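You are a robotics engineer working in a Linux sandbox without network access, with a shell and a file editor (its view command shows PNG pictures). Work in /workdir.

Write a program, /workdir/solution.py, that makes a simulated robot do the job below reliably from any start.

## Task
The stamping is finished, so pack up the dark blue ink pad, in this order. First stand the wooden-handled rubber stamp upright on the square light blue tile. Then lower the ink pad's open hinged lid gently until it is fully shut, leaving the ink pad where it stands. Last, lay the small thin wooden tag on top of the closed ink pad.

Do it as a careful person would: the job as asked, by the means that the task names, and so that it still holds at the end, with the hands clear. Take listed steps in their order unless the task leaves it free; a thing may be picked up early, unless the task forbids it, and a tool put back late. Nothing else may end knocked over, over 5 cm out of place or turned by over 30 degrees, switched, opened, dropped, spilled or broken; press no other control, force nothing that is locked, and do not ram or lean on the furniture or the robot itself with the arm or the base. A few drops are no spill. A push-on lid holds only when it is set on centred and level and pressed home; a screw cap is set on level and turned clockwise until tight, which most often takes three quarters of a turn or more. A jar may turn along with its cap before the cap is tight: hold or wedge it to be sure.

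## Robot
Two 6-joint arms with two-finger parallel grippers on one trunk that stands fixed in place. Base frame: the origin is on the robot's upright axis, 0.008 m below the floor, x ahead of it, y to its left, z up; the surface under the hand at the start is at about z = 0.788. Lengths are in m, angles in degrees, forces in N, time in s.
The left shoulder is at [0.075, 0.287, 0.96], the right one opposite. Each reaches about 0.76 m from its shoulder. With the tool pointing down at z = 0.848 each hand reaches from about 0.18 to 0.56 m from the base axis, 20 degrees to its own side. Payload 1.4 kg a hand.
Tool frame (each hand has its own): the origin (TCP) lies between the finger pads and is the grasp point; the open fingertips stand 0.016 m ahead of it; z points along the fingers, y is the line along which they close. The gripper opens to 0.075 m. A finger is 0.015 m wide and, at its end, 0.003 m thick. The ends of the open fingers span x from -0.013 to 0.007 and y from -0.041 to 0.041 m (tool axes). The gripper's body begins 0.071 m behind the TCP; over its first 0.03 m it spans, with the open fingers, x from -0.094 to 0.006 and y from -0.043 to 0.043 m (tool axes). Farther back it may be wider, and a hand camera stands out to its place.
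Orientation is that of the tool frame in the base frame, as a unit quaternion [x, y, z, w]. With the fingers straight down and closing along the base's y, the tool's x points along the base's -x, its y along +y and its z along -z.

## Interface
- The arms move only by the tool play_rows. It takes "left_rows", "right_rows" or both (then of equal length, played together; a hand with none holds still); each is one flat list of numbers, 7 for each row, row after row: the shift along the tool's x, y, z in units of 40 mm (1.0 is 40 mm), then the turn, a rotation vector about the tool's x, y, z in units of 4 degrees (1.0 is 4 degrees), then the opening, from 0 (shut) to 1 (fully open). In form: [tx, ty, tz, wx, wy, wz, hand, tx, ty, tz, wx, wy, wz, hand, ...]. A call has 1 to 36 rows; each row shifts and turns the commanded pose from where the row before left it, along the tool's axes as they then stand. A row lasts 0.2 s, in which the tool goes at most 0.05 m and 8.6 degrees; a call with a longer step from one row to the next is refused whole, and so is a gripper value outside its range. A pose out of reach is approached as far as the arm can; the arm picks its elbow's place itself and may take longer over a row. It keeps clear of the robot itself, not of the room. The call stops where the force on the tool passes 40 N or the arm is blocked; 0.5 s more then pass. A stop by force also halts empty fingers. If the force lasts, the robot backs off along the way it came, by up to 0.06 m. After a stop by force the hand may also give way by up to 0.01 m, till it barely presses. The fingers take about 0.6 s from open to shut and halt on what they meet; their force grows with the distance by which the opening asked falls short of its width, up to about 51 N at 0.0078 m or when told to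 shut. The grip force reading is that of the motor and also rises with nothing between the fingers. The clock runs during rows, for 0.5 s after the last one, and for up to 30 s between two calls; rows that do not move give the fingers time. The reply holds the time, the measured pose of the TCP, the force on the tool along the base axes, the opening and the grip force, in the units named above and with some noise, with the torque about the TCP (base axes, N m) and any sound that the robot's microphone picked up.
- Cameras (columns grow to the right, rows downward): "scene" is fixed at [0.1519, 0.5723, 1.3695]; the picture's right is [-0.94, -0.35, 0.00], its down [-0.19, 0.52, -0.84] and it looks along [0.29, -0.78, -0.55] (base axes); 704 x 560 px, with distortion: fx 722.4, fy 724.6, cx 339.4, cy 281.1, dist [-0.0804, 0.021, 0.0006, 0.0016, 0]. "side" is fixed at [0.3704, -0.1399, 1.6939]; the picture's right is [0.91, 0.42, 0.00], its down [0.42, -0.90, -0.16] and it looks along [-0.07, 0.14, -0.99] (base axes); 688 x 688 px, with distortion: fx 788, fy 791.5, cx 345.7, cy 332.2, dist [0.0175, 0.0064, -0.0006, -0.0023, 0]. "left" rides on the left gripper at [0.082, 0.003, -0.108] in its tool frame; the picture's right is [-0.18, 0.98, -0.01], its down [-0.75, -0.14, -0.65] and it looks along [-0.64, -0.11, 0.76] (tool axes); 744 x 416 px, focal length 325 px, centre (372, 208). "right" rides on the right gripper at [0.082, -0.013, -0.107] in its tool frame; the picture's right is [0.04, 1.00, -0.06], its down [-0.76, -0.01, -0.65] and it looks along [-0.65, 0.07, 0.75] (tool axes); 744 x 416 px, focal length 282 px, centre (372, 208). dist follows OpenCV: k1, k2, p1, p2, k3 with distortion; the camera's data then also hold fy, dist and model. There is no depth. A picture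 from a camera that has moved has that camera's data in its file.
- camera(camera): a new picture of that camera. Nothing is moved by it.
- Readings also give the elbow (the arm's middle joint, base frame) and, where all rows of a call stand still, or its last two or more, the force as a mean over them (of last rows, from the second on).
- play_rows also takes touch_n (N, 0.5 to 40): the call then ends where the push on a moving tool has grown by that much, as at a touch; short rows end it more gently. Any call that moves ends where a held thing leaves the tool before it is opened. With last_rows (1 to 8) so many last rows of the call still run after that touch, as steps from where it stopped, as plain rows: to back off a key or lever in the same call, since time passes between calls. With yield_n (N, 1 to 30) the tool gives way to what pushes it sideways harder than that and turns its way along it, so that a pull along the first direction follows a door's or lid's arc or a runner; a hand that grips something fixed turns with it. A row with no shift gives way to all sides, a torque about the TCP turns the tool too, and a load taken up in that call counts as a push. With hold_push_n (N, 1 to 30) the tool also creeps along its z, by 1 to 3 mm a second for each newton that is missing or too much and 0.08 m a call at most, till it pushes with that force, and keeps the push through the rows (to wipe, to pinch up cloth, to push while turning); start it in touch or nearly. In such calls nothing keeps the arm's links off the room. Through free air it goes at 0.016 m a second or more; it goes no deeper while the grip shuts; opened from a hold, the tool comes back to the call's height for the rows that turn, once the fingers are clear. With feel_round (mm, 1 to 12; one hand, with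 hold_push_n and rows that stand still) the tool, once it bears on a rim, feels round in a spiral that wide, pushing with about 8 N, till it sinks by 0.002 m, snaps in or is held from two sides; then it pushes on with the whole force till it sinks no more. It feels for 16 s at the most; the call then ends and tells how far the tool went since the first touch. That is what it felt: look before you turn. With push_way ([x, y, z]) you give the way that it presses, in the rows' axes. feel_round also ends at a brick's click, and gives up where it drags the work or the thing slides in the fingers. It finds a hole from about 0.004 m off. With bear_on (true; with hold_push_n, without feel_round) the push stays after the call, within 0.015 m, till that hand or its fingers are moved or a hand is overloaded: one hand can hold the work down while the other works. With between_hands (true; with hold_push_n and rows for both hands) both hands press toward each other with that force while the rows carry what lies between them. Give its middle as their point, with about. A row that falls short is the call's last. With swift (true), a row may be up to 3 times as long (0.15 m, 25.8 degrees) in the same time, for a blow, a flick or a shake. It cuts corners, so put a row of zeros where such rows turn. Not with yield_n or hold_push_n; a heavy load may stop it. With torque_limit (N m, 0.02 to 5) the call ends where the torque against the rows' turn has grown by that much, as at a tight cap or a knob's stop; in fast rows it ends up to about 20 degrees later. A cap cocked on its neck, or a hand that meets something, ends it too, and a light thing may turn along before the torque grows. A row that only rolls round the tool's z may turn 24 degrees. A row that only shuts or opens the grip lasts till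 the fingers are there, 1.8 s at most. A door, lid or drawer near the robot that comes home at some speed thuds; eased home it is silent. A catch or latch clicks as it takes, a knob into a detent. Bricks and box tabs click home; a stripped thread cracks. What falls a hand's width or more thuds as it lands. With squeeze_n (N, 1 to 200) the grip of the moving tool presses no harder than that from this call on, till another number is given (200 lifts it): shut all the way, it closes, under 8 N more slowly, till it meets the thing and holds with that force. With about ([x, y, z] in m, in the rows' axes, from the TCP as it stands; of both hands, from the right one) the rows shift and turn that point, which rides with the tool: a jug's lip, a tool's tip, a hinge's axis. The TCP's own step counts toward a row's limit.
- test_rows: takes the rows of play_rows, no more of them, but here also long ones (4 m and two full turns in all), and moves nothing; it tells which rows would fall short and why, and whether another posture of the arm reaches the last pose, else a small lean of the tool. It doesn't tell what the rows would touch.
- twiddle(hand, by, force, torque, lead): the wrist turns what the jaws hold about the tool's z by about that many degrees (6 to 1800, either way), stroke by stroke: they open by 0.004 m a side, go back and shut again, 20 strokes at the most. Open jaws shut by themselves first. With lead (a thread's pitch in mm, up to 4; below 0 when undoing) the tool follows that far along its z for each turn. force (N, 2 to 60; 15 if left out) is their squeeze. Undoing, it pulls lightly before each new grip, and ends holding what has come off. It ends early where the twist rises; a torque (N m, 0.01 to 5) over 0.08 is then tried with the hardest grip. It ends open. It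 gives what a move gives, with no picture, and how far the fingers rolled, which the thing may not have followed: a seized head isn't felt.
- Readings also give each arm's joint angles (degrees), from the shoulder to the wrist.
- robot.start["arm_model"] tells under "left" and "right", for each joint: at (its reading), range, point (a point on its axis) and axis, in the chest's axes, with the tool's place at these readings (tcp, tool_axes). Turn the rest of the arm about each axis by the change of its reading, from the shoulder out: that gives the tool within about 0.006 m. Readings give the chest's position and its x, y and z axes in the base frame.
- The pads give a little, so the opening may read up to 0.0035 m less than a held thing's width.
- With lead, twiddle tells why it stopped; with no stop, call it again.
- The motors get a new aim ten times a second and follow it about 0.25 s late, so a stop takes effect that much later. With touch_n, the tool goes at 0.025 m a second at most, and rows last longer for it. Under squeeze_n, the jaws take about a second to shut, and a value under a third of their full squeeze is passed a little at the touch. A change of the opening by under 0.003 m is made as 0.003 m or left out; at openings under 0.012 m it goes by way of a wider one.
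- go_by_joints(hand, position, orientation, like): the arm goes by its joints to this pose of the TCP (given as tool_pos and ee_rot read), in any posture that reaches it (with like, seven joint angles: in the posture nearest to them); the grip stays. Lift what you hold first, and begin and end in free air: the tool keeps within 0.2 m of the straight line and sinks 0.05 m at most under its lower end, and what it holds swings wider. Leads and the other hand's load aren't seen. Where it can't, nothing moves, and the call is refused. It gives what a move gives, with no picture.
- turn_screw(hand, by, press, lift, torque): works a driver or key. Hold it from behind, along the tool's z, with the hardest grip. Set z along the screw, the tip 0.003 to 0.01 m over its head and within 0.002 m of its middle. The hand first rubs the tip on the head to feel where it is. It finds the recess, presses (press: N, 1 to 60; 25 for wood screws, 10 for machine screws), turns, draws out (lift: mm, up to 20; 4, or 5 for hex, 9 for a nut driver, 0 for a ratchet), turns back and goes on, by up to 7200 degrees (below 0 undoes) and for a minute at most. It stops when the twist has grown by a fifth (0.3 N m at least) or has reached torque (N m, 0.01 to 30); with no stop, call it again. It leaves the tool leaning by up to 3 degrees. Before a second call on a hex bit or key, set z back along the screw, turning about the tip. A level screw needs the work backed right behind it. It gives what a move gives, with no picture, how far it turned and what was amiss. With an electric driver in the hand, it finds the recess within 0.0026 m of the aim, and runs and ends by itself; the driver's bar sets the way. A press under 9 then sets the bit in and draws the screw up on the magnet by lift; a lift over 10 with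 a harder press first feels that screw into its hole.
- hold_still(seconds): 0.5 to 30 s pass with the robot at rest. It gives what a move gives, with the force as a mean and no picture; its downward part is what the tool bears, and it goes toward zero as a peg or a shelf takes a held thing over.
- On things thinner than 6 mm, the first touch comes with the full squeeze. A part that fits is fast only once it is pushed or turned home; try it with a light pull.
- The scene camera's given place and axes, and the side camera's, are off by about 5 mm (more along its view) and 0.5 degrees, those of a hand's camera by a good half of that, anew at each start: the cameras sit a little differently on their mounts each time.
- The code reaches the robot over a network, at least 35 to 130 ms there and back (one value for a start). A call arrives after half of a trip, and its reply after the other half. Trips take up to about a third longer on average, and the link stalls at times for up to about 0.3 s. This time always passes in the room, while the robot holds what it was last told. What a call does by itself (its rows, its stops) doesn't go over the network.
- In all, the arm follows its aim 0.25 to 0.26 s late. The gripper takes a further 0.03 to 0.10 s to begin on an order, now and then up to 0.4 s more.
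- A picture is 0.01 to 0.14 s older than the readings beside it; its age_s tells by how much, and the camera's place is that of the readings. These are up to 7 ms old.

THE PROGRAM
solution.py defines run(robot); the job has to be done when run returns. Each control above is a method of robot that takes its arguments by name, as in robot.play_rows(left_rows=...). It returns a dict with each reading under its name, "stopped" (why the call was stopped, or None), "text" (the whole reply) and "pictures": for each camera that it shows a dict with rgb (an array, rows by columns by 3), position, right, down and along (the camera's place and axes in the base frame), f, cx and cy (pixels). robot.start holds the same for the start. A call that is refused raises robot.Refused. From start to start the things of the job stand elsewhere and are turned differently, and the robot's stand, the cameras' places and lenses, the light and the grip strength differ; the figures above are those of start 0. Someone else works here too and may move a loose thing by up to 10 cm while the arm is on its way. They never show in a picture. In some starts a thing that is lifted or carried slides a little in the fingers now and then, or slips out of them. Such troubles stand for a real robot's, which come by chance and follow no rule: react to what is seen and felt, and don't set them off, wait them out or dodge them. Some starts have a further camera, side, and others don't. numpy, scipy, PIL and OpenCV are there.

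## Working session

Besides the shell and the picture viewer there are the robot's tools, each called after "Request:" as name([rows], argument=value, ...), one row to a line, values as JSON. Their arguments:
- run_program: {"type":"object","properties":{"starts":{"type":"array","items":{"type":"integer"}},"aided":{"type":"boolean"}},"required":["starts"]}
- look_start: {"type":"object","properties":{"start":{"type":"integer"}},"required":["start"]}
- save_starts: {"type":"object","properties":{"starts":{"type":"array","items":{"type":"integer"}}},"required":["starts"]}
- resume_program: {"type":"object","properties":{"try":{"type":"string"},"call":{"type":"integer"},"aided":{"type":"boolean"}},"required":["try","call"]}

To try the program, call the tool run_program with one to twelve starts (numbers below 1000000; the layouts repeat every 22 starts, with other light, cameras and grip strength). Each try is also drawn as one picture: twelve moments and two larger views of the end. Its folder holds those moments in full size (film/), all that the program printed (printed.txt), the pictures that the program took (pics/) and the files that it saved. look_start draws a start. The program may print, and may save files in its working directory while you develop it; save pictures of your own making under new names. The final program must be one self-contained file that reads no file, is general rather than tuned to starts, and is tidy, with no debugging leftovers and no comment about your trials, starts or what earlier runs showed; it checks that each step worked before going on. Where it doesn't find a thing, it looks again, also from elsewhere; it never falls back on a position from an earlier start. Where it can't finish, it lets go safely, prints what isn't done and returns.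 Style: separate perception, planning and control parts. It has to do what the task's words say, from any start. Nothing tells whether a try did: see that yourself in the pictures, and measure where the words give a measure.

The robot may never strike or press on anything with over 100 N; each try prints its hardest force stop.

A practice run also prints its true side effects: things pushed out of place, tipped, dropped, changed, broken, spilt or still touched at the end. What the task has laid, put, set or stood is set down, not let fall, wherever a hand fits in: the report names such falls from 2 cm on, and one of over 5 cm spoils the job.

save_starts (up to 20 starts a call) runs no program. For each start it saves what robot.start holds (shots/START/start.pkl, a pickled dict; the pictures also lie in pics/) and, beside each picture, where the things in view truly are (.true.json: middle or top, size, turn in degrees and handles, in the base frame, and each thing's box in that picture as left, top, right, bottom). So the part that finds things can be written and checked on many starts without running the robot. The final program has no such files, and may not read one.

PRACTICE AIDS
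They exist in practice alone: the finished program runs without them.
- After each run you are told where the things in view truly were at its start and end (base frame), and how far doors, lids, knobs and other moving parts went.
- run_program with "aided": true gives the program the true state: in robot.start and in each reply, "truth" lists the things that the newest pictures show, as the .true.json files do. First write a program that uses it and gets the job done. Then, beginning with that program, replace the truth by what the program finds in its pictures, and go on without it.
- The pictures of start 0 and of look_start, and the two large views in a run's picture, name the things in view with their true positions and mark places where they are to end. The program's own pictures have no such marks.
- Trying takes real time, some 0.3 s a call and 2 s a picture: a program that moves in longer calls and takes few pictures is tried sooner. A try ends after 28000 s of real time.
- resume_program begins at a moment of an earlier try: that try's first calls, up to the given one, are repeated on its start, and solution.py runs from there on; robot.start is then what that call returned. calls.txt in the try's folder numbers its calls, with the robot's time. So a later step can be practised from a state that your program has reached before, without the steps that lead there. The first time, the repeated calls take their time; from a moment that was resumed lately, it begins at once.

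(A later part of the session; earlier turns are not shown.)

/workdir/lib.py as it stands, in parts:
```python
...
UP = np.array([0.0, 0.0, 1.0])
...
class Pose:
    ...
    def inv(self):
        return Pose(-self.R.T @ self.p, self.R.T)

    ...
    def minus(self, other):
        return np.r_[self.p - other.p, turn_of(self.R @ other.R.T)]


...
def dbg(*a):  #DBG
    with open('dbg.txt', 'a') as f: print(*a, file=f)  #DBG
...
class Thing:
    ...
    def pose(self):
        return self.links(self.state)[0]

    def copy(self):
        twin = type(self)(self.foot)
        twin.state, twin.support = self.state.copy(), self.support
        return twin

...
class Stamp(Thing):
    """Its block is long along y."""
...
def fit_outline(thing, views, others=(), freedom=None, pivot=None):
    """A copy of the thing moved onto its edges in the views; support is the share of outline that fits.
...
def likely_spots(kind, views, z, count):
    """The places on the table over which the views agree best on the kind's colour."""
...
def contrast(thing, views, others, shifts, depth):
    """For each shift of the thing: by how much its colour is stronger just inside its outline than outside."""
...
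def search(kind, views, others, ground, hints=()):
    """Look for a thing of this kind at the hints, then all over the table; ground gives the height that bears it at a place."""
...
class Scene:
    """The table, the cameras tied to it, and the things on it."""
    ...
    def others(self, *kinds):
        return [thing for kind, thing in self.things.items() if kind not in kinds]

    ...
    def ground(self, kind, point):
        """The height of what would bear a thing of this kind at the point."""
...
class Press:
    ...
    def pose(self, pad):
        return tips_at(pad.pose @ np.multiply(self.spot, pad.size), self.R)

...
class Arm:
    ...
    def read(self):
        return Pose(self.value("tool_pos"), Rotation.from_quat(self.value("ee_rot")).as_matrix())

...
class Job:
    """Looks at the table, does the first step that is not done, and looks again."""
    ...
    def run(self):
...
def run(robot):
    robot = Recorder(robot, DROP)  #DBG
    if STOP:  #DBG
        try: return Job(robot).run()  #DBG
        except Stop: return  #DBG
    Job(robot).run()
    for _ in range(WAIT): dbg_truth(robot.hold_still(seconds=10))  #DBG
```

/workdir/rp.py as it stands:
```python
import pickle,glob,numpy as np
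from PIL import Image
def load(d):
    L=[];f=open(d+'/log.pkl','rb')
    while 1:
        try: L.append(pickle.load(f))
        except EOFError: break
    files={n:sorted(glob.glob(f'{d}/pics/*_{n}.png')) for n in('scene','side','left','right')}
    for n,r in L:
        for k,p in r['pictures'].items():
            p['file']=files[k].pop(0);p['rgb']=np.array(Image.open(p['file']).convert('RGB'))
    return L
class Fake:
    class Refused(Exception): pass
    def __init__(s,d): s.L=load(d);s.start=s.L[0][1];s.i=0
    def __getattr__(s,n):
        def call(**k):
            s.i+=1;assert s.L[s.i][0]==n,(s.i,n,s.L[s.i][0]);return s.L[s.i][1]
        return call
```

View /workdir/v/a.png

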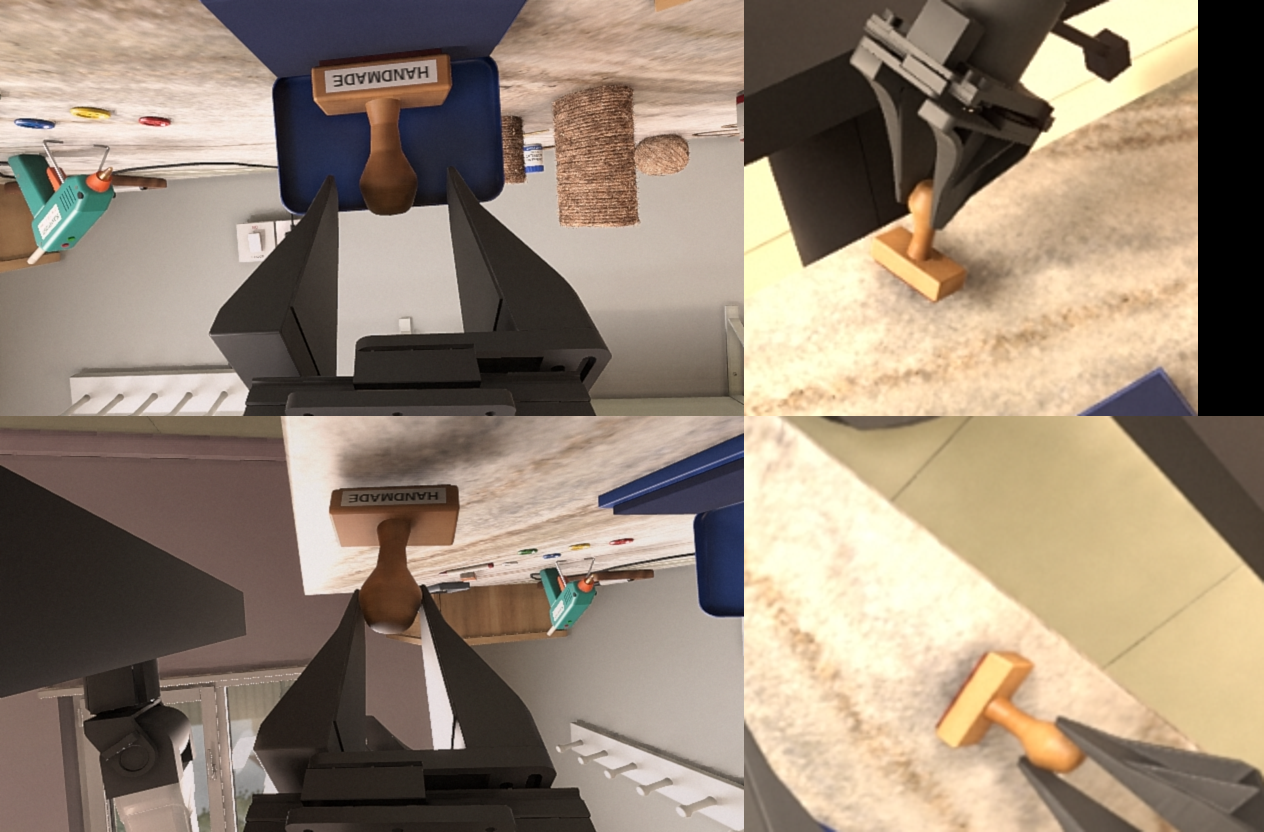

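```bash
cd /workdir && for s in 20 37; do python3 s2.py 032_start$s 1 | grep -A1 -E 'left the tool' | sed 's/variants.*//' | cut -c1-1000; done; python3 s2.py 032_start30 1 | grep -A1 -E 'left the tool' | sed 's/variants.*//' | cut -c1-900; python3 s2.py 032_start37 0 | grep 'short by' | cut -c1-500;  python3 s2.py 032_start38 0 | grep 'short by' | cut -c1-330 | head -4; python3 s2.py 032_start33 0 | grep 'passed its' | cut -c1-600
```

```text
==== lay_tag transfer tag 0.28 (left [1.9 -0.  17.4] tilt 30 hd -68->-69 [528.3 -3.1 788.9] 0 room 86 36) refit tag ([-0.3 0.8 0.  0.  0.  -0.1] s1.00 c0.90 lid 0.0) refit tag ([-0.1 0.5 0.  0.  0.  -0.1] s0.98 c0.82 lid 0.0) {tag [.375 .052 .778] (111.0 0)} <#119  31.5 stopped in row 10 (left hand): the held thing left the tool; the commanded pose is now the measured one> SETBACK a move was cut short: stopped in row 10 (left hand): the held thing left the tool; the commanded pose is now the measured one 
==== survey {lid -0.0 tag [.455 .021 .778] (112.0 0) pad [.534 -0.002 .784] (-84.0 0)} 
==== lay_tag transfer tag 0.17 (right [1.1 0.  17.4] tilt 20 hd 78->-266 [514.4 -88.  796.2] 0 room 94 30) refit tag ([-0.5 -0.1 0.  0.  0.  0. ] s0.97 c0.82 lid 0.0) refit tag ([-0.1 -0.4 0.  0.  0.  0.1] s1.00 c0.80 lid 0.0) {lid .0 pad [.527 -0.088 .785] (-86.0 0)} {tag [.332 .069 .779] (79.0 0)} <#121  34.7 stopped in row 7 (right hand): the held thing left the tool; the commanded pose is now the measured one> SETBACK a move was cut short: stopped in row 7 (right hand): the held thing left the tool; the commanded pose is now the measured one 
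==== survey {lid -0.0 tag [.37 .032 .779] (82.0 0)} 
==== lay_tag transfer tag 0.86 (left [8.  -0.  15.5] tilt 51 hd -67->-25 [691.7 87.1 796. ] 0 room 72 30) refit tag ([-0.6 1.1 0.  0.  0.  -0.1] s0.99 c0.78 lid 0.0) refit tag ([-0.7 1.6 0.  0.  0.  0.2] s0.87 c0.67 lid 0.0) {lid .0 pad [.7 .089 .789] (-85.0 0)} {tag [.53 .121 .784] (113.0 0)} <#119  31.6 stopped in row 5 (left hand): the held thing left the tool; the commanded pose is now the measured one> SETBACK a move was cut short: stopped in row 5 (left hand): the held thing left the tool; the commanded pose is now the measured one 
==== survey {lid .0 tag [.546 .116 .784] (118.0 0) pad [.701 .089 .789] (-85.0 0)} 
==== lay_tag transfer tag 0.85 (left [8.  -0.  15.5] tilt 51 hd -62->-25 [693.2 87.1 796. ] 0 room 77 30) refit tag ([-0.6 1.2 0.  0.  0.  -0.3] s1.00 c0.78 lid 0.0) refit tag ([0.6 -1.1 -0.4 -0.6 -0.3 0.1] s1.00 c0.76 lid 0.0) {lid .0 pad [.702 .089 .789] (-85.0 0)} {tag [.547 .117 .784] (119.0 0)} {tag [.69 .091 .812] (155.0 1)} refit tag ([-0.6 0.6 -1.7 0.  -0.2 0.1] s0.98 c0.64 lid 0.0) 
==== survey {lid .0 tag [.707 .092 .799] (151.0 0) pad [.703 .089 .789] (-85.0 0)} 
==== stand_stamp transfer stamp 0.05 (right [3.  -0.  55.1] tilt 54 hd 4->29 [392.2 -272.1 786.3] 0 room 98 27) refit stamp None <#41  29.5 right hand out of reach approached as far as the arm can: row 1 (row 1: the arm cant take that pose from this posture; short by 0.0 m and 3.0 degree> SETBACK a move was cut short: out of reach 
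==== stand_stamp transfer stamp 0.00 (left [-3.  0.  55.4] tilt 54 hd -1->-1 [391.  -172.6 780.8] 0 room 79 46) <#38  25.7 left hand out of reach approached as far as the arm can: row 7 (row 7: the arm would meet the other arm; short by 0.004 m and 0.0 degrees)> SETBACK a move was cut short: out of reach <#39  25.1 left hand out
==== survey <#40  74.9 right hand out of reach approached as far as the arm can: row 1 (row 1: the arm would meet the other arm; short by 0.004 m and 0.0 degrees)> <#40  74.9 right hand out of reach approached as far as the arm can: row 1 (row 1: the arm would meet the other arm; short by 0.004 m and 0.0 degrees)> SETBACK a move
==== survey <#45  74.9 right hand out of reach approached as far as the arm can: row 2 (row 2: the arm would meet the other arm; short by 0.008 m and 1.0 degrees)> <#45  74.9 right hand out of reach approached as far as the arm can: row 2 (row 2: the arm would meet the other arm; short by 0.008 m and 1.0 degrees)> SETBACK a move
==== survey <#50  74.9 right hand out of reach approached as far as the arm can: row 2 (row 2: the arm would meet the other arm; short by 0.006 m and 1.0 degrees)> <#50  74.9 right hand out of reach approached as far as the arm can: row 2 (row 2: the arm would meet the other arm; short by 0.006 m and 1.0 degrees)> SETBACK a move
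==== shut_lid press 0.10 (right [7.4 4.6 -99.6] [-52.5 85.1 0. ] (-0.021 0 (0.020475978906246285))) <#130  0.0 heard: click stopped in row 4 (right hand): the force on the tool passed its limit at 40 N (the readings are from after the stop); the commanded pose is now the me> SETBACK a move was cut short: stopped in row 4 (right hand): the force on the tool passed its limit at 40 N (the readings are from after the stop); the commanded pose is now the measured one 
```

```bash
cd /workdir && grep -E '#(1(19|2[0-9]|30)) r' runs/032_start33/dbg.txt | cut -c1-130; for d in runs/03[02]*; do echo -n "$(basename $d) "; awk '/^[0-9]+$/{last=$0} /heard: click/{getline; print "click at", $0; exit}' $d/dbg.txt; done | tr '\n' ';'; echo; awk '/==== stand_stamp/{c++} c==1' runs/032_start37/dbg.txt | grep -v TRUE| sed -n '22,42p' | cut -c1-200
```

```text
 t 190.2 #119 r 8 [389.3 -83.9 931.5] lag [-0.1  0.5 -0.7  0.3 -0.  -0.1] F [-0.6  0.5  0. ] gap 0.0 
 t 193.3 #121 r 5 [390.  -82.7 892.7] lag [-0.2  0.1  0.1 -0.2 -0.1 -0.1] F [1.4 0.4 0.5] gap 0.0 
 t 196.5 #123 r 7 [388.2 -84.9 859.5] lag [-0.1  0.  -0.5 -0.1 -0.  -0.1] F [-0.1  0.3 -0.5] gap 0.0 
 t 201.8 #127 r 17 [391.2 -82.2 819.9] lag [-0.1  0.7  0.8 -0.9  0.2 -0.2] F [-0.3  0.9  2.1] gap 0.0 
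 t 203.2 #128 r 4 [391.  -83.1 817.4] lag [-0.   1.3  0.5 -0.4  0.2 -0.2] F [-2.9 -1.7  4.5] gap 0.0 
 t 204.6 #129 r 4 [390.3 -82.7 816.6] lag [-0.1  1.8  0.6 -0.5  0.2 -0.1] F [-1.7 -1.7  5.7] gap 0.0 
 t 205.8 #130 r 4 [391.  -81.9 817.8] lag [-0.1  2.3  1.2 -0.9  0.2 -0.1] F [ 0.1 -0.4  0.1] gap 0.0  heard: click stopped in row 
030_start0 click at 4;030_start1 click at 6;030_start10 click at 2;030_start2 click at 4;030_start3 click at 6;030_start5 click at 4;030_start6 click at 6;030_start8 click at 8;032_start18 click at 6;032_start20 click at 2;032_start25 click at 4;032_start30 click at 8;032_start33 click at SETBACK a move was cut short: stopped in row 4 (right hand): the force on the tool passed its limit at 40 N (the readings are from after the stop); the commanded pose is now the measured one;032_start34 032_start36 click at 6;032_start37 click at 4;032_start38 click at 2;032_start39 click at 4;
   miss [-2.1 -1.9 -2.5 -0.2  0.4 -0.1] [-0.1 -0.1  0.5 -0.  -0.  -0. ] [-1.  1. -1. -1. -1. -1.]
 t 41.8 #30 r 4 [544.9 -86.7 848.6] lag [ 0.1  0.1 -0.4 -0.   0.1  0.1] F [-1.5 -0.5  0. ] gap 49.9 
   miss [-0.6 -1.  -0.7 -0.1  0.1 -0.1] [-0.1 -0.1  0.2 -0.  -0.  -0. ] [ 1.  1. -1.  1.  1.  1.]
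 t 43.0 #31 r 3 [545.1 -86.5 848.9] lag [ 0.1  0.1 -0.3 -0.1  0.1  0.1] F [-2.9 -2.3 -0.4] gap 31.0 
 t 44.4 #32 r 2 [546.7 -85.4 850.5] lag [ 0.1  0.1 -0.3  0.5  0.2  0.1] F [0.6 0.  0.5] gap 25.4 
 t 48.3 #33 r 16 [499.  -87.6 858.9] lag [-0.2 -0.  -0.4 -0.3  0.2 -0. ] F [-1.7 -1.7 -0.1] gap 25.7 
   miss [-2.8  0.9 -2.6 -0.1  0.5  0.3] [ 0.2  0.   0.3  0.2 -0.2  0.1] [ 1. -1.  1. -1.  1.  1.]
 t 52.7 #34 r 19 [ 390.2 -273.7  850.1] lag [ 0.1  0.3 -0.3 -0.4 -0.1  0.3] F [-0.9 -0.4  1.4] gap 25.7 
   miss [-0.4 -0.9  0.4 -0.3 -0.  -0.1] [-0.1 -0.3  0.1  0.3  0.2 -0.2] [-1. -1.  1.  1. -1. -1.]
look left (233, 223, 0.08) True [-0.2 -0.5  0.3 -0.1  0.  -0.1]
look right (271, 258, 0.07) True [ 2.3  1.   1.4  0.3  0.  -0.2]
refit stamp None
refit tile (array([-1.1,  0.6,  0. ,  0. ,  0. , -0.3]), 's0.92 c0.64 lid 0.0')
 t 57.0 #39 r 4 [ 390.6 -272.9  851.7] lag [ 0.1  0.1  0.  -0.4 -0.1 -0.1] F [0.3 0.7 0.3] gap 25.4 
   miss [ 1.  -0.7  1.1 -0.  -0.  -0.2] [-0.1 -0.1 -0.3  0.3  0.1  0.1] [-1. -1.  1.  1. -1. -1.]
 t 59.3 #40 r 8 [ 397.3 -269.7  849.8] lag [ 0.   1.1  0.5  1.6  0.7 -0.4] F [-0.6 -0.5  6.2] gap 25.7 
   miss [ 7.8  2.5  8.7  0.4 -2.6  0.8] [ 0.1 -0.2 -0.2 -2.1 -1.   0.2] [ 1.  1.  1. -1. -1. -1.]
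 t 60.7 #41 r 5 [ 398.1 -270.   850.9] lag [ 0.1  1.2  0.5  1.8  0.8 -0.5] F [-0.4  0.5  0.7] gap 29.5  right hand out of reach, approached as far as the arm can: row 1 (row 1: the arm can't take that
SETBACK a move was cut short: out of reach
==== withdraw
 t 63.2 #43 r 5 [ 381.8 -281.5  889.7] lag [ 0.2 -0.4 -0.2  0.8  0.2  0.1] F [-2.9  2.7 -1.2] gap 42.5 
```

```bash
cd /workdir && cat > t13.py <<'EOF'
import sys,re,glob,numpy as np
# where the pad moved
for a in sys.argv[1:]:
  for d in sorted(glob.glob('/workdir/runs/'+a)):
    last=None;step='';call='';o=[]
    for l in open(d+'/dbg.txt'):
        if re.match('transfer|fork|press|clasps',l): step=l.split()[0]+(l.split()[1] if l[0]=='t' else '')
        m=re.search(r'#(\d+)',l); call=m[1] if m else call
        m=re.search(r'\| pad \[(.*?)\]',l)
        if m:
            p=np.array(eval(m[1]))[:2]*1e3
            if last is None: last=p
            if np.linalg.norm(p-last)>1.5: o.append('%s#%s%s'%(step,call,(p-last).round().astype(int))); last=p
    print(d.split('/')[-1],*o)
EOF
python3 t13.py '03[02]*'; grep -c thud runs/03[02]*/dbg.txt | grep -v ':0'
```

```text
030_start0
030_start1 transfertag#118[2 0]
030_start10 clasps#81[2 0]
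030_start2 transfertag#143[-3  4]
030_start3
030_start5
030_start6
030_start8 transfertag#349[2 0]
032_start18 clasps#81[ 2 -1] fork#105[-8  4]
032_start20
032_start25
032_start30 fork#59[3 2] transfertag#123[2 0] transfertag#155[2 0]
032_start33 transfertag#186[2 1]
032_start34
032_start36 clasps#66[-2 -1] clasps#72[ 0 -2] fork#100[-2 -1] transfertag#165[2 0]
032_start37
032_start38
032_start39 transfertag#166[0 2]
runs/032_start34/dbg.txt:1
```

```bash
cd /workdir && python3 s2.py 032_start18 2 shut_lid | awk '/fork/{c++} c==1' | head -14 | cut -c1-260; python3 s2.py 032_start30 2 shut_lid | awk '/fork/{c++} c==1' | sed -n '1p;6,14p' | cut -c1-260
```

```text
==== shut_lid fork 1.07 (right 36 62 -90 0 0) 
t 137.5 #91 l 11 [312.2 329.1 1006.1] F [-3.1 -0.1 -0.5] gap 75.0 miss [2.2 -0.9 2.3 0.2 -0.6 -0.4] 
t 142.2 #92 r 21 [553.1 -9.4 932.7] F [1. 1. 0.] gap 25.6 miss [1.3 0.2 3.4 0.3 -0.2 -0.2] look right (241 237 0.06) True [0.2 1.2 -2.3 -0.2 0.3 0.1] 
t 145.0 #94 r 4 [553.7 -6.7 930.9] F [-5.5 -5.9 -2.1] gap 25.6 miss [1.9 2.9 0.9 0. -0.1 0.2] look right (244 242 0.05) True [0.7 -0.5 0.8 0. -0. -0. ] 
t 148.5 #96 r 7 [552.5 -10. 901.3] F [-7.1 -5.7 -1.6] gap 25.6 miss [0.7 -0.3 1.2 0. 0.1 -0.1] look right (233 229 0.06) True [-0.6 0.3 -0.2 -0. 0. 0. ] refit ink pad ([-0.2 0.  0.  0.  0.  0. ] s0.97 c0.68 lid 82.4) 
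t 152.4 #100 r 9 [579.7 -5.7 865.4] F [8.5 7.7 -0.7] gap 25.6 miss [1.4 1.8 1.6 0.2 -0.3 0. ] look right (207 199 0.07) True [0.1 1.1 -0. -0.1 -0. 0.1] 
t 155.5 #102 r 8 [562.6 -7.5 862.7] F [5.3 5. 0.4] gap 15.7 miss [1.3 1.3 1.3 0.3 -0.2 0.1] 70 {lid 72.4} 
t 157.8 #103 r 8 [548.6 -8.5 856.6] F [4.3 3.6 -1.2] gap 15.7 miss [0.4 1.5 -0.2 -0.1 0.2 0.1] 58 {lid 54.8 pad [.544 -0.004 .795] (-86.0 0)} look right (176 167 0.08) True [0.4 -2.9 -1.5 -0.1 0.1 -0.2] 
t 161.3 #105 r 8 [528. -12.4 843.3] F [1.2 1.2 1.9] gap 18.7 miss [-0.4 -0.8 0.3 0.1 -0. -0.1] 35 {lid 39.1 pad [.537 -0.001 .795] (-85.0 0)} 
t 163.5 #106 r 8 [517.5 -12.8 828.2] F [-1.7 -2.7 3.1] gap 21.8 miss [-0.4 -0.5 -0.4 -0.2 0. -0. ] 20 {lid 23.1 pad [.536 .0 .795] (-85.0 0)} look right (144 120 0.13) True [0.2 -0.2 1. -0. -0.1 0. ] 
t 166.3 #108 r 8 [509.7 -12.6 818.6] F [0.1 0.7 2.4] gap 21.6 miss [-1.8 0.3 0.1 -0. -0.3 -0.2] 10 {lid 12.9} 
t 168.4 #109 r 8 [507.9 -12.9 817.6] F [1.1 -0.9 3.9] gap 21.6 miss [1.8 0.4 6.1 0.5 -1.3 -0.7] 3.0 {lid 12.3} 
t 171.0 #110 r 10 [503.7 -13.8 817.9] F [1.1 1.7 -1.3] gap 21.6 miss [3.5 0. 6.5 0.8 -1.3 -0.8] {lid 10.4 pad [.536 -0.001 .795] (-85.0 0)} 
t 173.2 #111 r 8 [484.3 -16.1 818.5] F [-1.3 -2.5 0.2] gap 21.8 miss [-1.9 -1.2 -0.9 -0.1 -0. -0.1] 
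==== shut_lid fork 1.84 (left 52 62 90 -20 0.028) 
t 87.5 #57 l 9 [731.8 116.3 844.4] F [-3.9 1.4 -0.1] gap 47.2 miss [-1.3 -0.9 -0.4 -0. 0.2 -0.1] {stamp [.542 -0.034 .822] (-80.0 0) tile [.545 -0.032 .785] (-170.0 0) lid 92.5 tag [.527 .12 .784] (113.0 0) pad [.696 .088 .789] (-83.0 0)} look left (276 265 0.
t 90.4 #59 l 8 [705.4 111.7 857.1] F [8.2 -2.8 -1.4] gap 20.3 miss [0.6 -2.3 3.2 -0.1 -0.6 0. ] 70 {lid 73.9 pad [.699 .089 .789] (-85.0 0)} 
t 92.6 #60 l 8 [692.3 111.9 853.5] F [6.1 -2.7 -2.8] gap 17.5 miss [0.4 -0.6 1.5 0.1 -0.3 0.1] 58 {lid 53.9} look left (301 288 0.12) True [0.5 1.8 -0.7 -0. 0.1 0.2] 
t 95.6 #62 l 8 [671.1 109. 839.9] F [-0.2 0.1 0.5] gap 17.5 miss [-0.4 -1.2 0.2 0. -0.1 0.2] 35 {lid 35.5} 
t 97.8 #63 l 8 [660.1 107.8 822.6] F [0.7 -0.1 2.7] gap 20.3 miss [-1.2 -1.3 -2.9 0.1 0.2 0.2] 20 {lid 18.7} look left (322 301 0.16) True [1.3 0.8 1.7 -0.1 -0.1 0. ] 
t 100.5 #65 l 8 [654.1 107.6 811.6] F [0.5 0. 1.6] gap 20.3 miss [-0.9 -0.8 -3.9 0.1 0.2 0.1] 10 {lid 6.2} 
t 102.7 #66 l 8 [649.3 106.1 806.6] F [3.4 -0.4 0.4] gap 20.3 miss [-0.3 -1.7 -2. 0.1 0.1 -0.2] 3.0 {lid 3.7} 
t 105.1 #67 l 9 [643.7 106.3 809.3] F [1.1 -1.2 -2.7] gap 20.3 miss [0.1 -0.9 0.7 -0.1 -0.2 -0.1] 
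t 107.1 #68 l 7 [629.9 105.4 816.9] F [0.8 0.2 1.1] gap 20.3 miss [0.2 -0.3 0.3 0. -0.1 0.2] 
```

```bash
cd /workdir && cat > pic.py <<'EOF'
import sys,glob; sys.path.insert(0,'/workdir')
import rp
from PIL import Image
# pic.py run crop(l,t,r,b) scale call...
L=rp.load(sorted(glob.glob('/workdir/runs/*'+sys.argv[1]))[-1]);box=eval(sys.argv[2]);k=float(sys.argv[3])
im=[Image.open(p['file']).crop(box) for c in sys.argv[4:] for p in L[int(c)][1]['pictures'].values()]
w,h=int(im[0].width*k),int(im[0].height*k);o=Image.new('RGB',(w*len(im),h))
for i,a in enumerate(im): o.paste(a.resize((w,h),Image.LANCZOS),(i*w,0))
o.save('/workdir/v/a.png');print(o.size)
EOF
python3 pic.py 032_start18 230,40,500,330 1.5 101 104 107
```

```text
(1215, 435)
```

View /workdir/v/a.png

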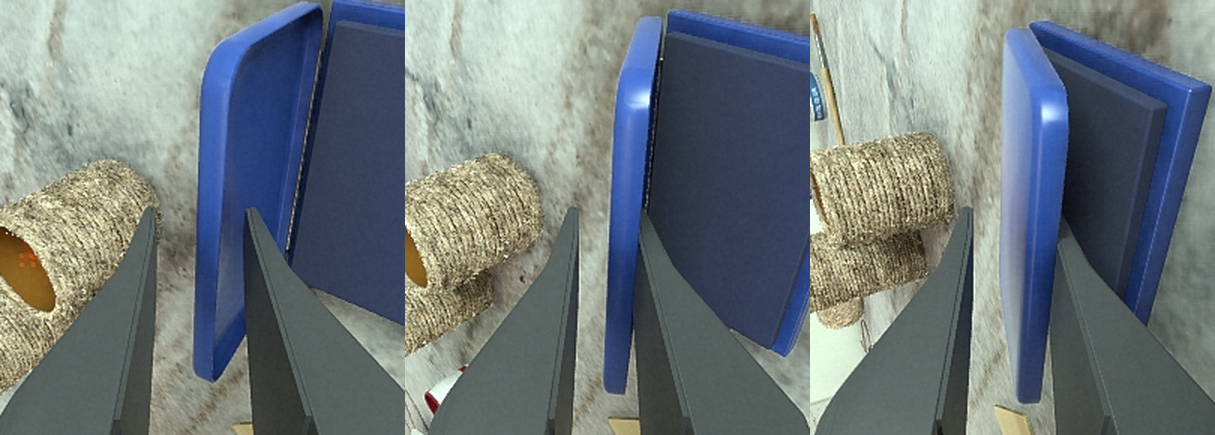

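```bash
cd /workdir && cp lib.py lib32.py && cat > snap.py <<'EOF'
import sys,glob,pickle,importlib; sys.path.insert(0,'/workdir')
import rp
# snap.py libname run call out : replay until `call`, keep scene state and the views of the refits on the way
def snap(libname,run,call):
    lib=importlib.import_module(libname); lib.dbg=lambda *a:None
    d=sorted(glob.glob('/workdir/runs/*'+run))[-1]; fake=rp.Fake(d); job=lib.Job(fake)
    class Halt(Exception): pass
    orig=lib.Scene.refit; got={}
    def refit(s,kind,views,*a,**k):
        if fake.i>=call: got['views']=views; raise Halt
        return orig(s,kind,views,*a,**k)
    lib.Scene.refit=refit
    try: job.run()
    except Halt: pass
    lib.Scene.refit=orig
    job.robot=job.scene.robot=None
    for a in job.arms: a.robot=None
    return job,got['views']
def load(f):
    import lib
    class U(pickle.Unpickler):
        def find_class(s,m,n): return getattr(lib,n) if m.startswith('lib') else super().find_class(m,n)
    return U(open(f,'rb')).load()
if __name__=='__main__':
    pickle.dump(snap(sys.argv[1],sys.argv[2],int(sys.argv[3])),open(sys.argv[4],'wb'))
EOF
mkdir -p sn; (python3 snap.py lib32 032_start34 37 sn/h34.pkl & python3 snap.py lib32 032_start37 38 sn/h37.pkl & python3 snap.py lib32 032_start34 44 sn/t34.pkl & wait) 2>&1 | tail -5
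cat > t14.py <<'EOF'
import snap,lib,time
from lib import *
lib.dbg=print
for f,side in (('h34',0),('h37',1)):
    job,views=snap.load(f'sn/{f}.pkl');sc=job.scene;arm=job.arms[side];st=sc[Stamp]
    for sh in (np.zeros(3),arm.pose.R[:,2]*0.012,-UP*0.01):
        g=st.copy();g.state[:3]+=sh
        r=fit_outline(g,views,sc.others(Stamp),(0.008,0.008,0.008,0.15,0.15,0.3,0.003,0),arm.pose.p)
        print(f,r.pose.minus(st.pose)*np.repeat((1e3,57.3),3),'%.2f'%r.support,'knob in tool',arm.pose.inv()@(r.pose@(UP*Stamp.KNOB))*1e3)
job,views=snap.load('sn/t34.pkl');sc=job.scene
print([v.name for v in views])
g=Stamp((0.284,-0.062,sc.z),-56)
for vs in [views]+[[v] for v in views]:
    r=fit_outline(g,vs,sc.others(Stamp,Tile));print(r.state[:3]*1e3,r.yaw,r.support,contrast(r,vs,[],np.zeros((1,3)),0.004)*100)
print(np.array(likely_spots(Stamp,views,sc.z,7))*1e3, sc.ground(Stamp,g.foot)-sc.z)
EOF
python3 t14.py
```

```text
Setback: a move was cut short: out of reach
Setback: the tile is no longer to be seen
h34 [ 12.7 -20.    3.3 -21.1 -11.9   1.5] 0.87 knob in tool [ 5.3  2.2 57.7]
h34 [ 9.3 -3.8 -5.5  8.6 -2.2 -5.3] 0.35 knob in tool [ 1.5  4.2 70.7]
h34 [ 8.1 -2.7 -5.9  3.8 -2.3 -4. ] 0.38 knob in tool [ 4.8  4.8 66.1]
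h37 [ 3.3  0.2 -0.   0.3  0.3 -1.8] 0.97 knob in tool [-134.7 -170.1  179.3]
h37 [ 3.4  0.1  0.   0.1  0.1 -1.8] 0.96 knob in tool [-134.6 -170.   179.3]
h37 [ 3.4  0.1 -0.   0.1  0.1 -1.8] 0.97 knob in tool [-134.6 -170.1  179.3]
['scene', 'side', 'left', 'right']
[284.  -62.6 778.4] -55.81017041529878 0.8028169014084507 [72.2]
[283.3 -62.8 778.4] -55.33121948546838 0.8928571428571429 [63.5]
[284.6 -65.  778.4] -56.6879315031871 0.7666666666666667 [36.7]
[284.2 -62.3 778.4] -54.61536616969166 0.7272727272727273 [52.7]
[284.  -62.6 778.4] -57.68422785799493 0.9615384615384616 [66.7]
[[ 284.  -64.]
 [ 432.  112.]
 [ 524. -436.]
 [ 632.  152.]
 [ 916.  440.]
 [ 696.   84.]
 [ 448.   92.]] 0.005672126356704887
```

```bash
cd /workdir && python3 - <<'EOF'
s=open('snap.py').read()
s=s.replace("got['views']=views; raise Halt","""
            job.robot=job.scene.robot=None
            for a in job.arms: a.robot=None
            pickle.dump((job,views),f:=open(sys.argv[4],'wb')); f.close(); import os; os._exit(0)""")
s=s.replace("pickle.dump(snap(sys.argv[1],sys.argv[2],int(sys.argv[3])),open(sys.argv[4],'wb'))","snap(sys.argv[1],sys.argv[2],int(sys.argv[3]))")
open('snap.py','w').write(s)
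EOF
(python3 snap.py lib32 032_start34 37 sn/h34.pkl & python3 snap.py lib32 032_start37 38 sn/h37.pkl & wait) 2>&1 | tail -5; python3 t14.py | head -6
```

```text
h34 [10.1 -0.1  4.2  6.6 -2.4  2.4] 0.38 knob in tool [-10.2   6.6   7.2]
h34 [ 10.4 -21.6  -3.7 -23.  -11.8   1.3] 0.89 knob in tool [ 5.2 -0.1  7.9]
h34 [ 10.4 -21.6  -3.7 -23.4 -11.9   1.3] 0.89 knob in tool [ 5.5 -0.1  7.8]
h37 [ 2.7  0.1 -6.8 -0.2 -2.1 -3.1] 0.97 knob in tool [ 4.8 -0.2  6.5]
h37 [ 2.7  0.2 -6.8 -0.  -2.1 -3.6] 0.82 knob in tool [ 4.8 -0.3  6.5]
h37 [ 2.8  0.2 -6.9  0.1 -2.4 -3.6] 0.81 knob in tool [ 5.  -0.3  6.3]
```

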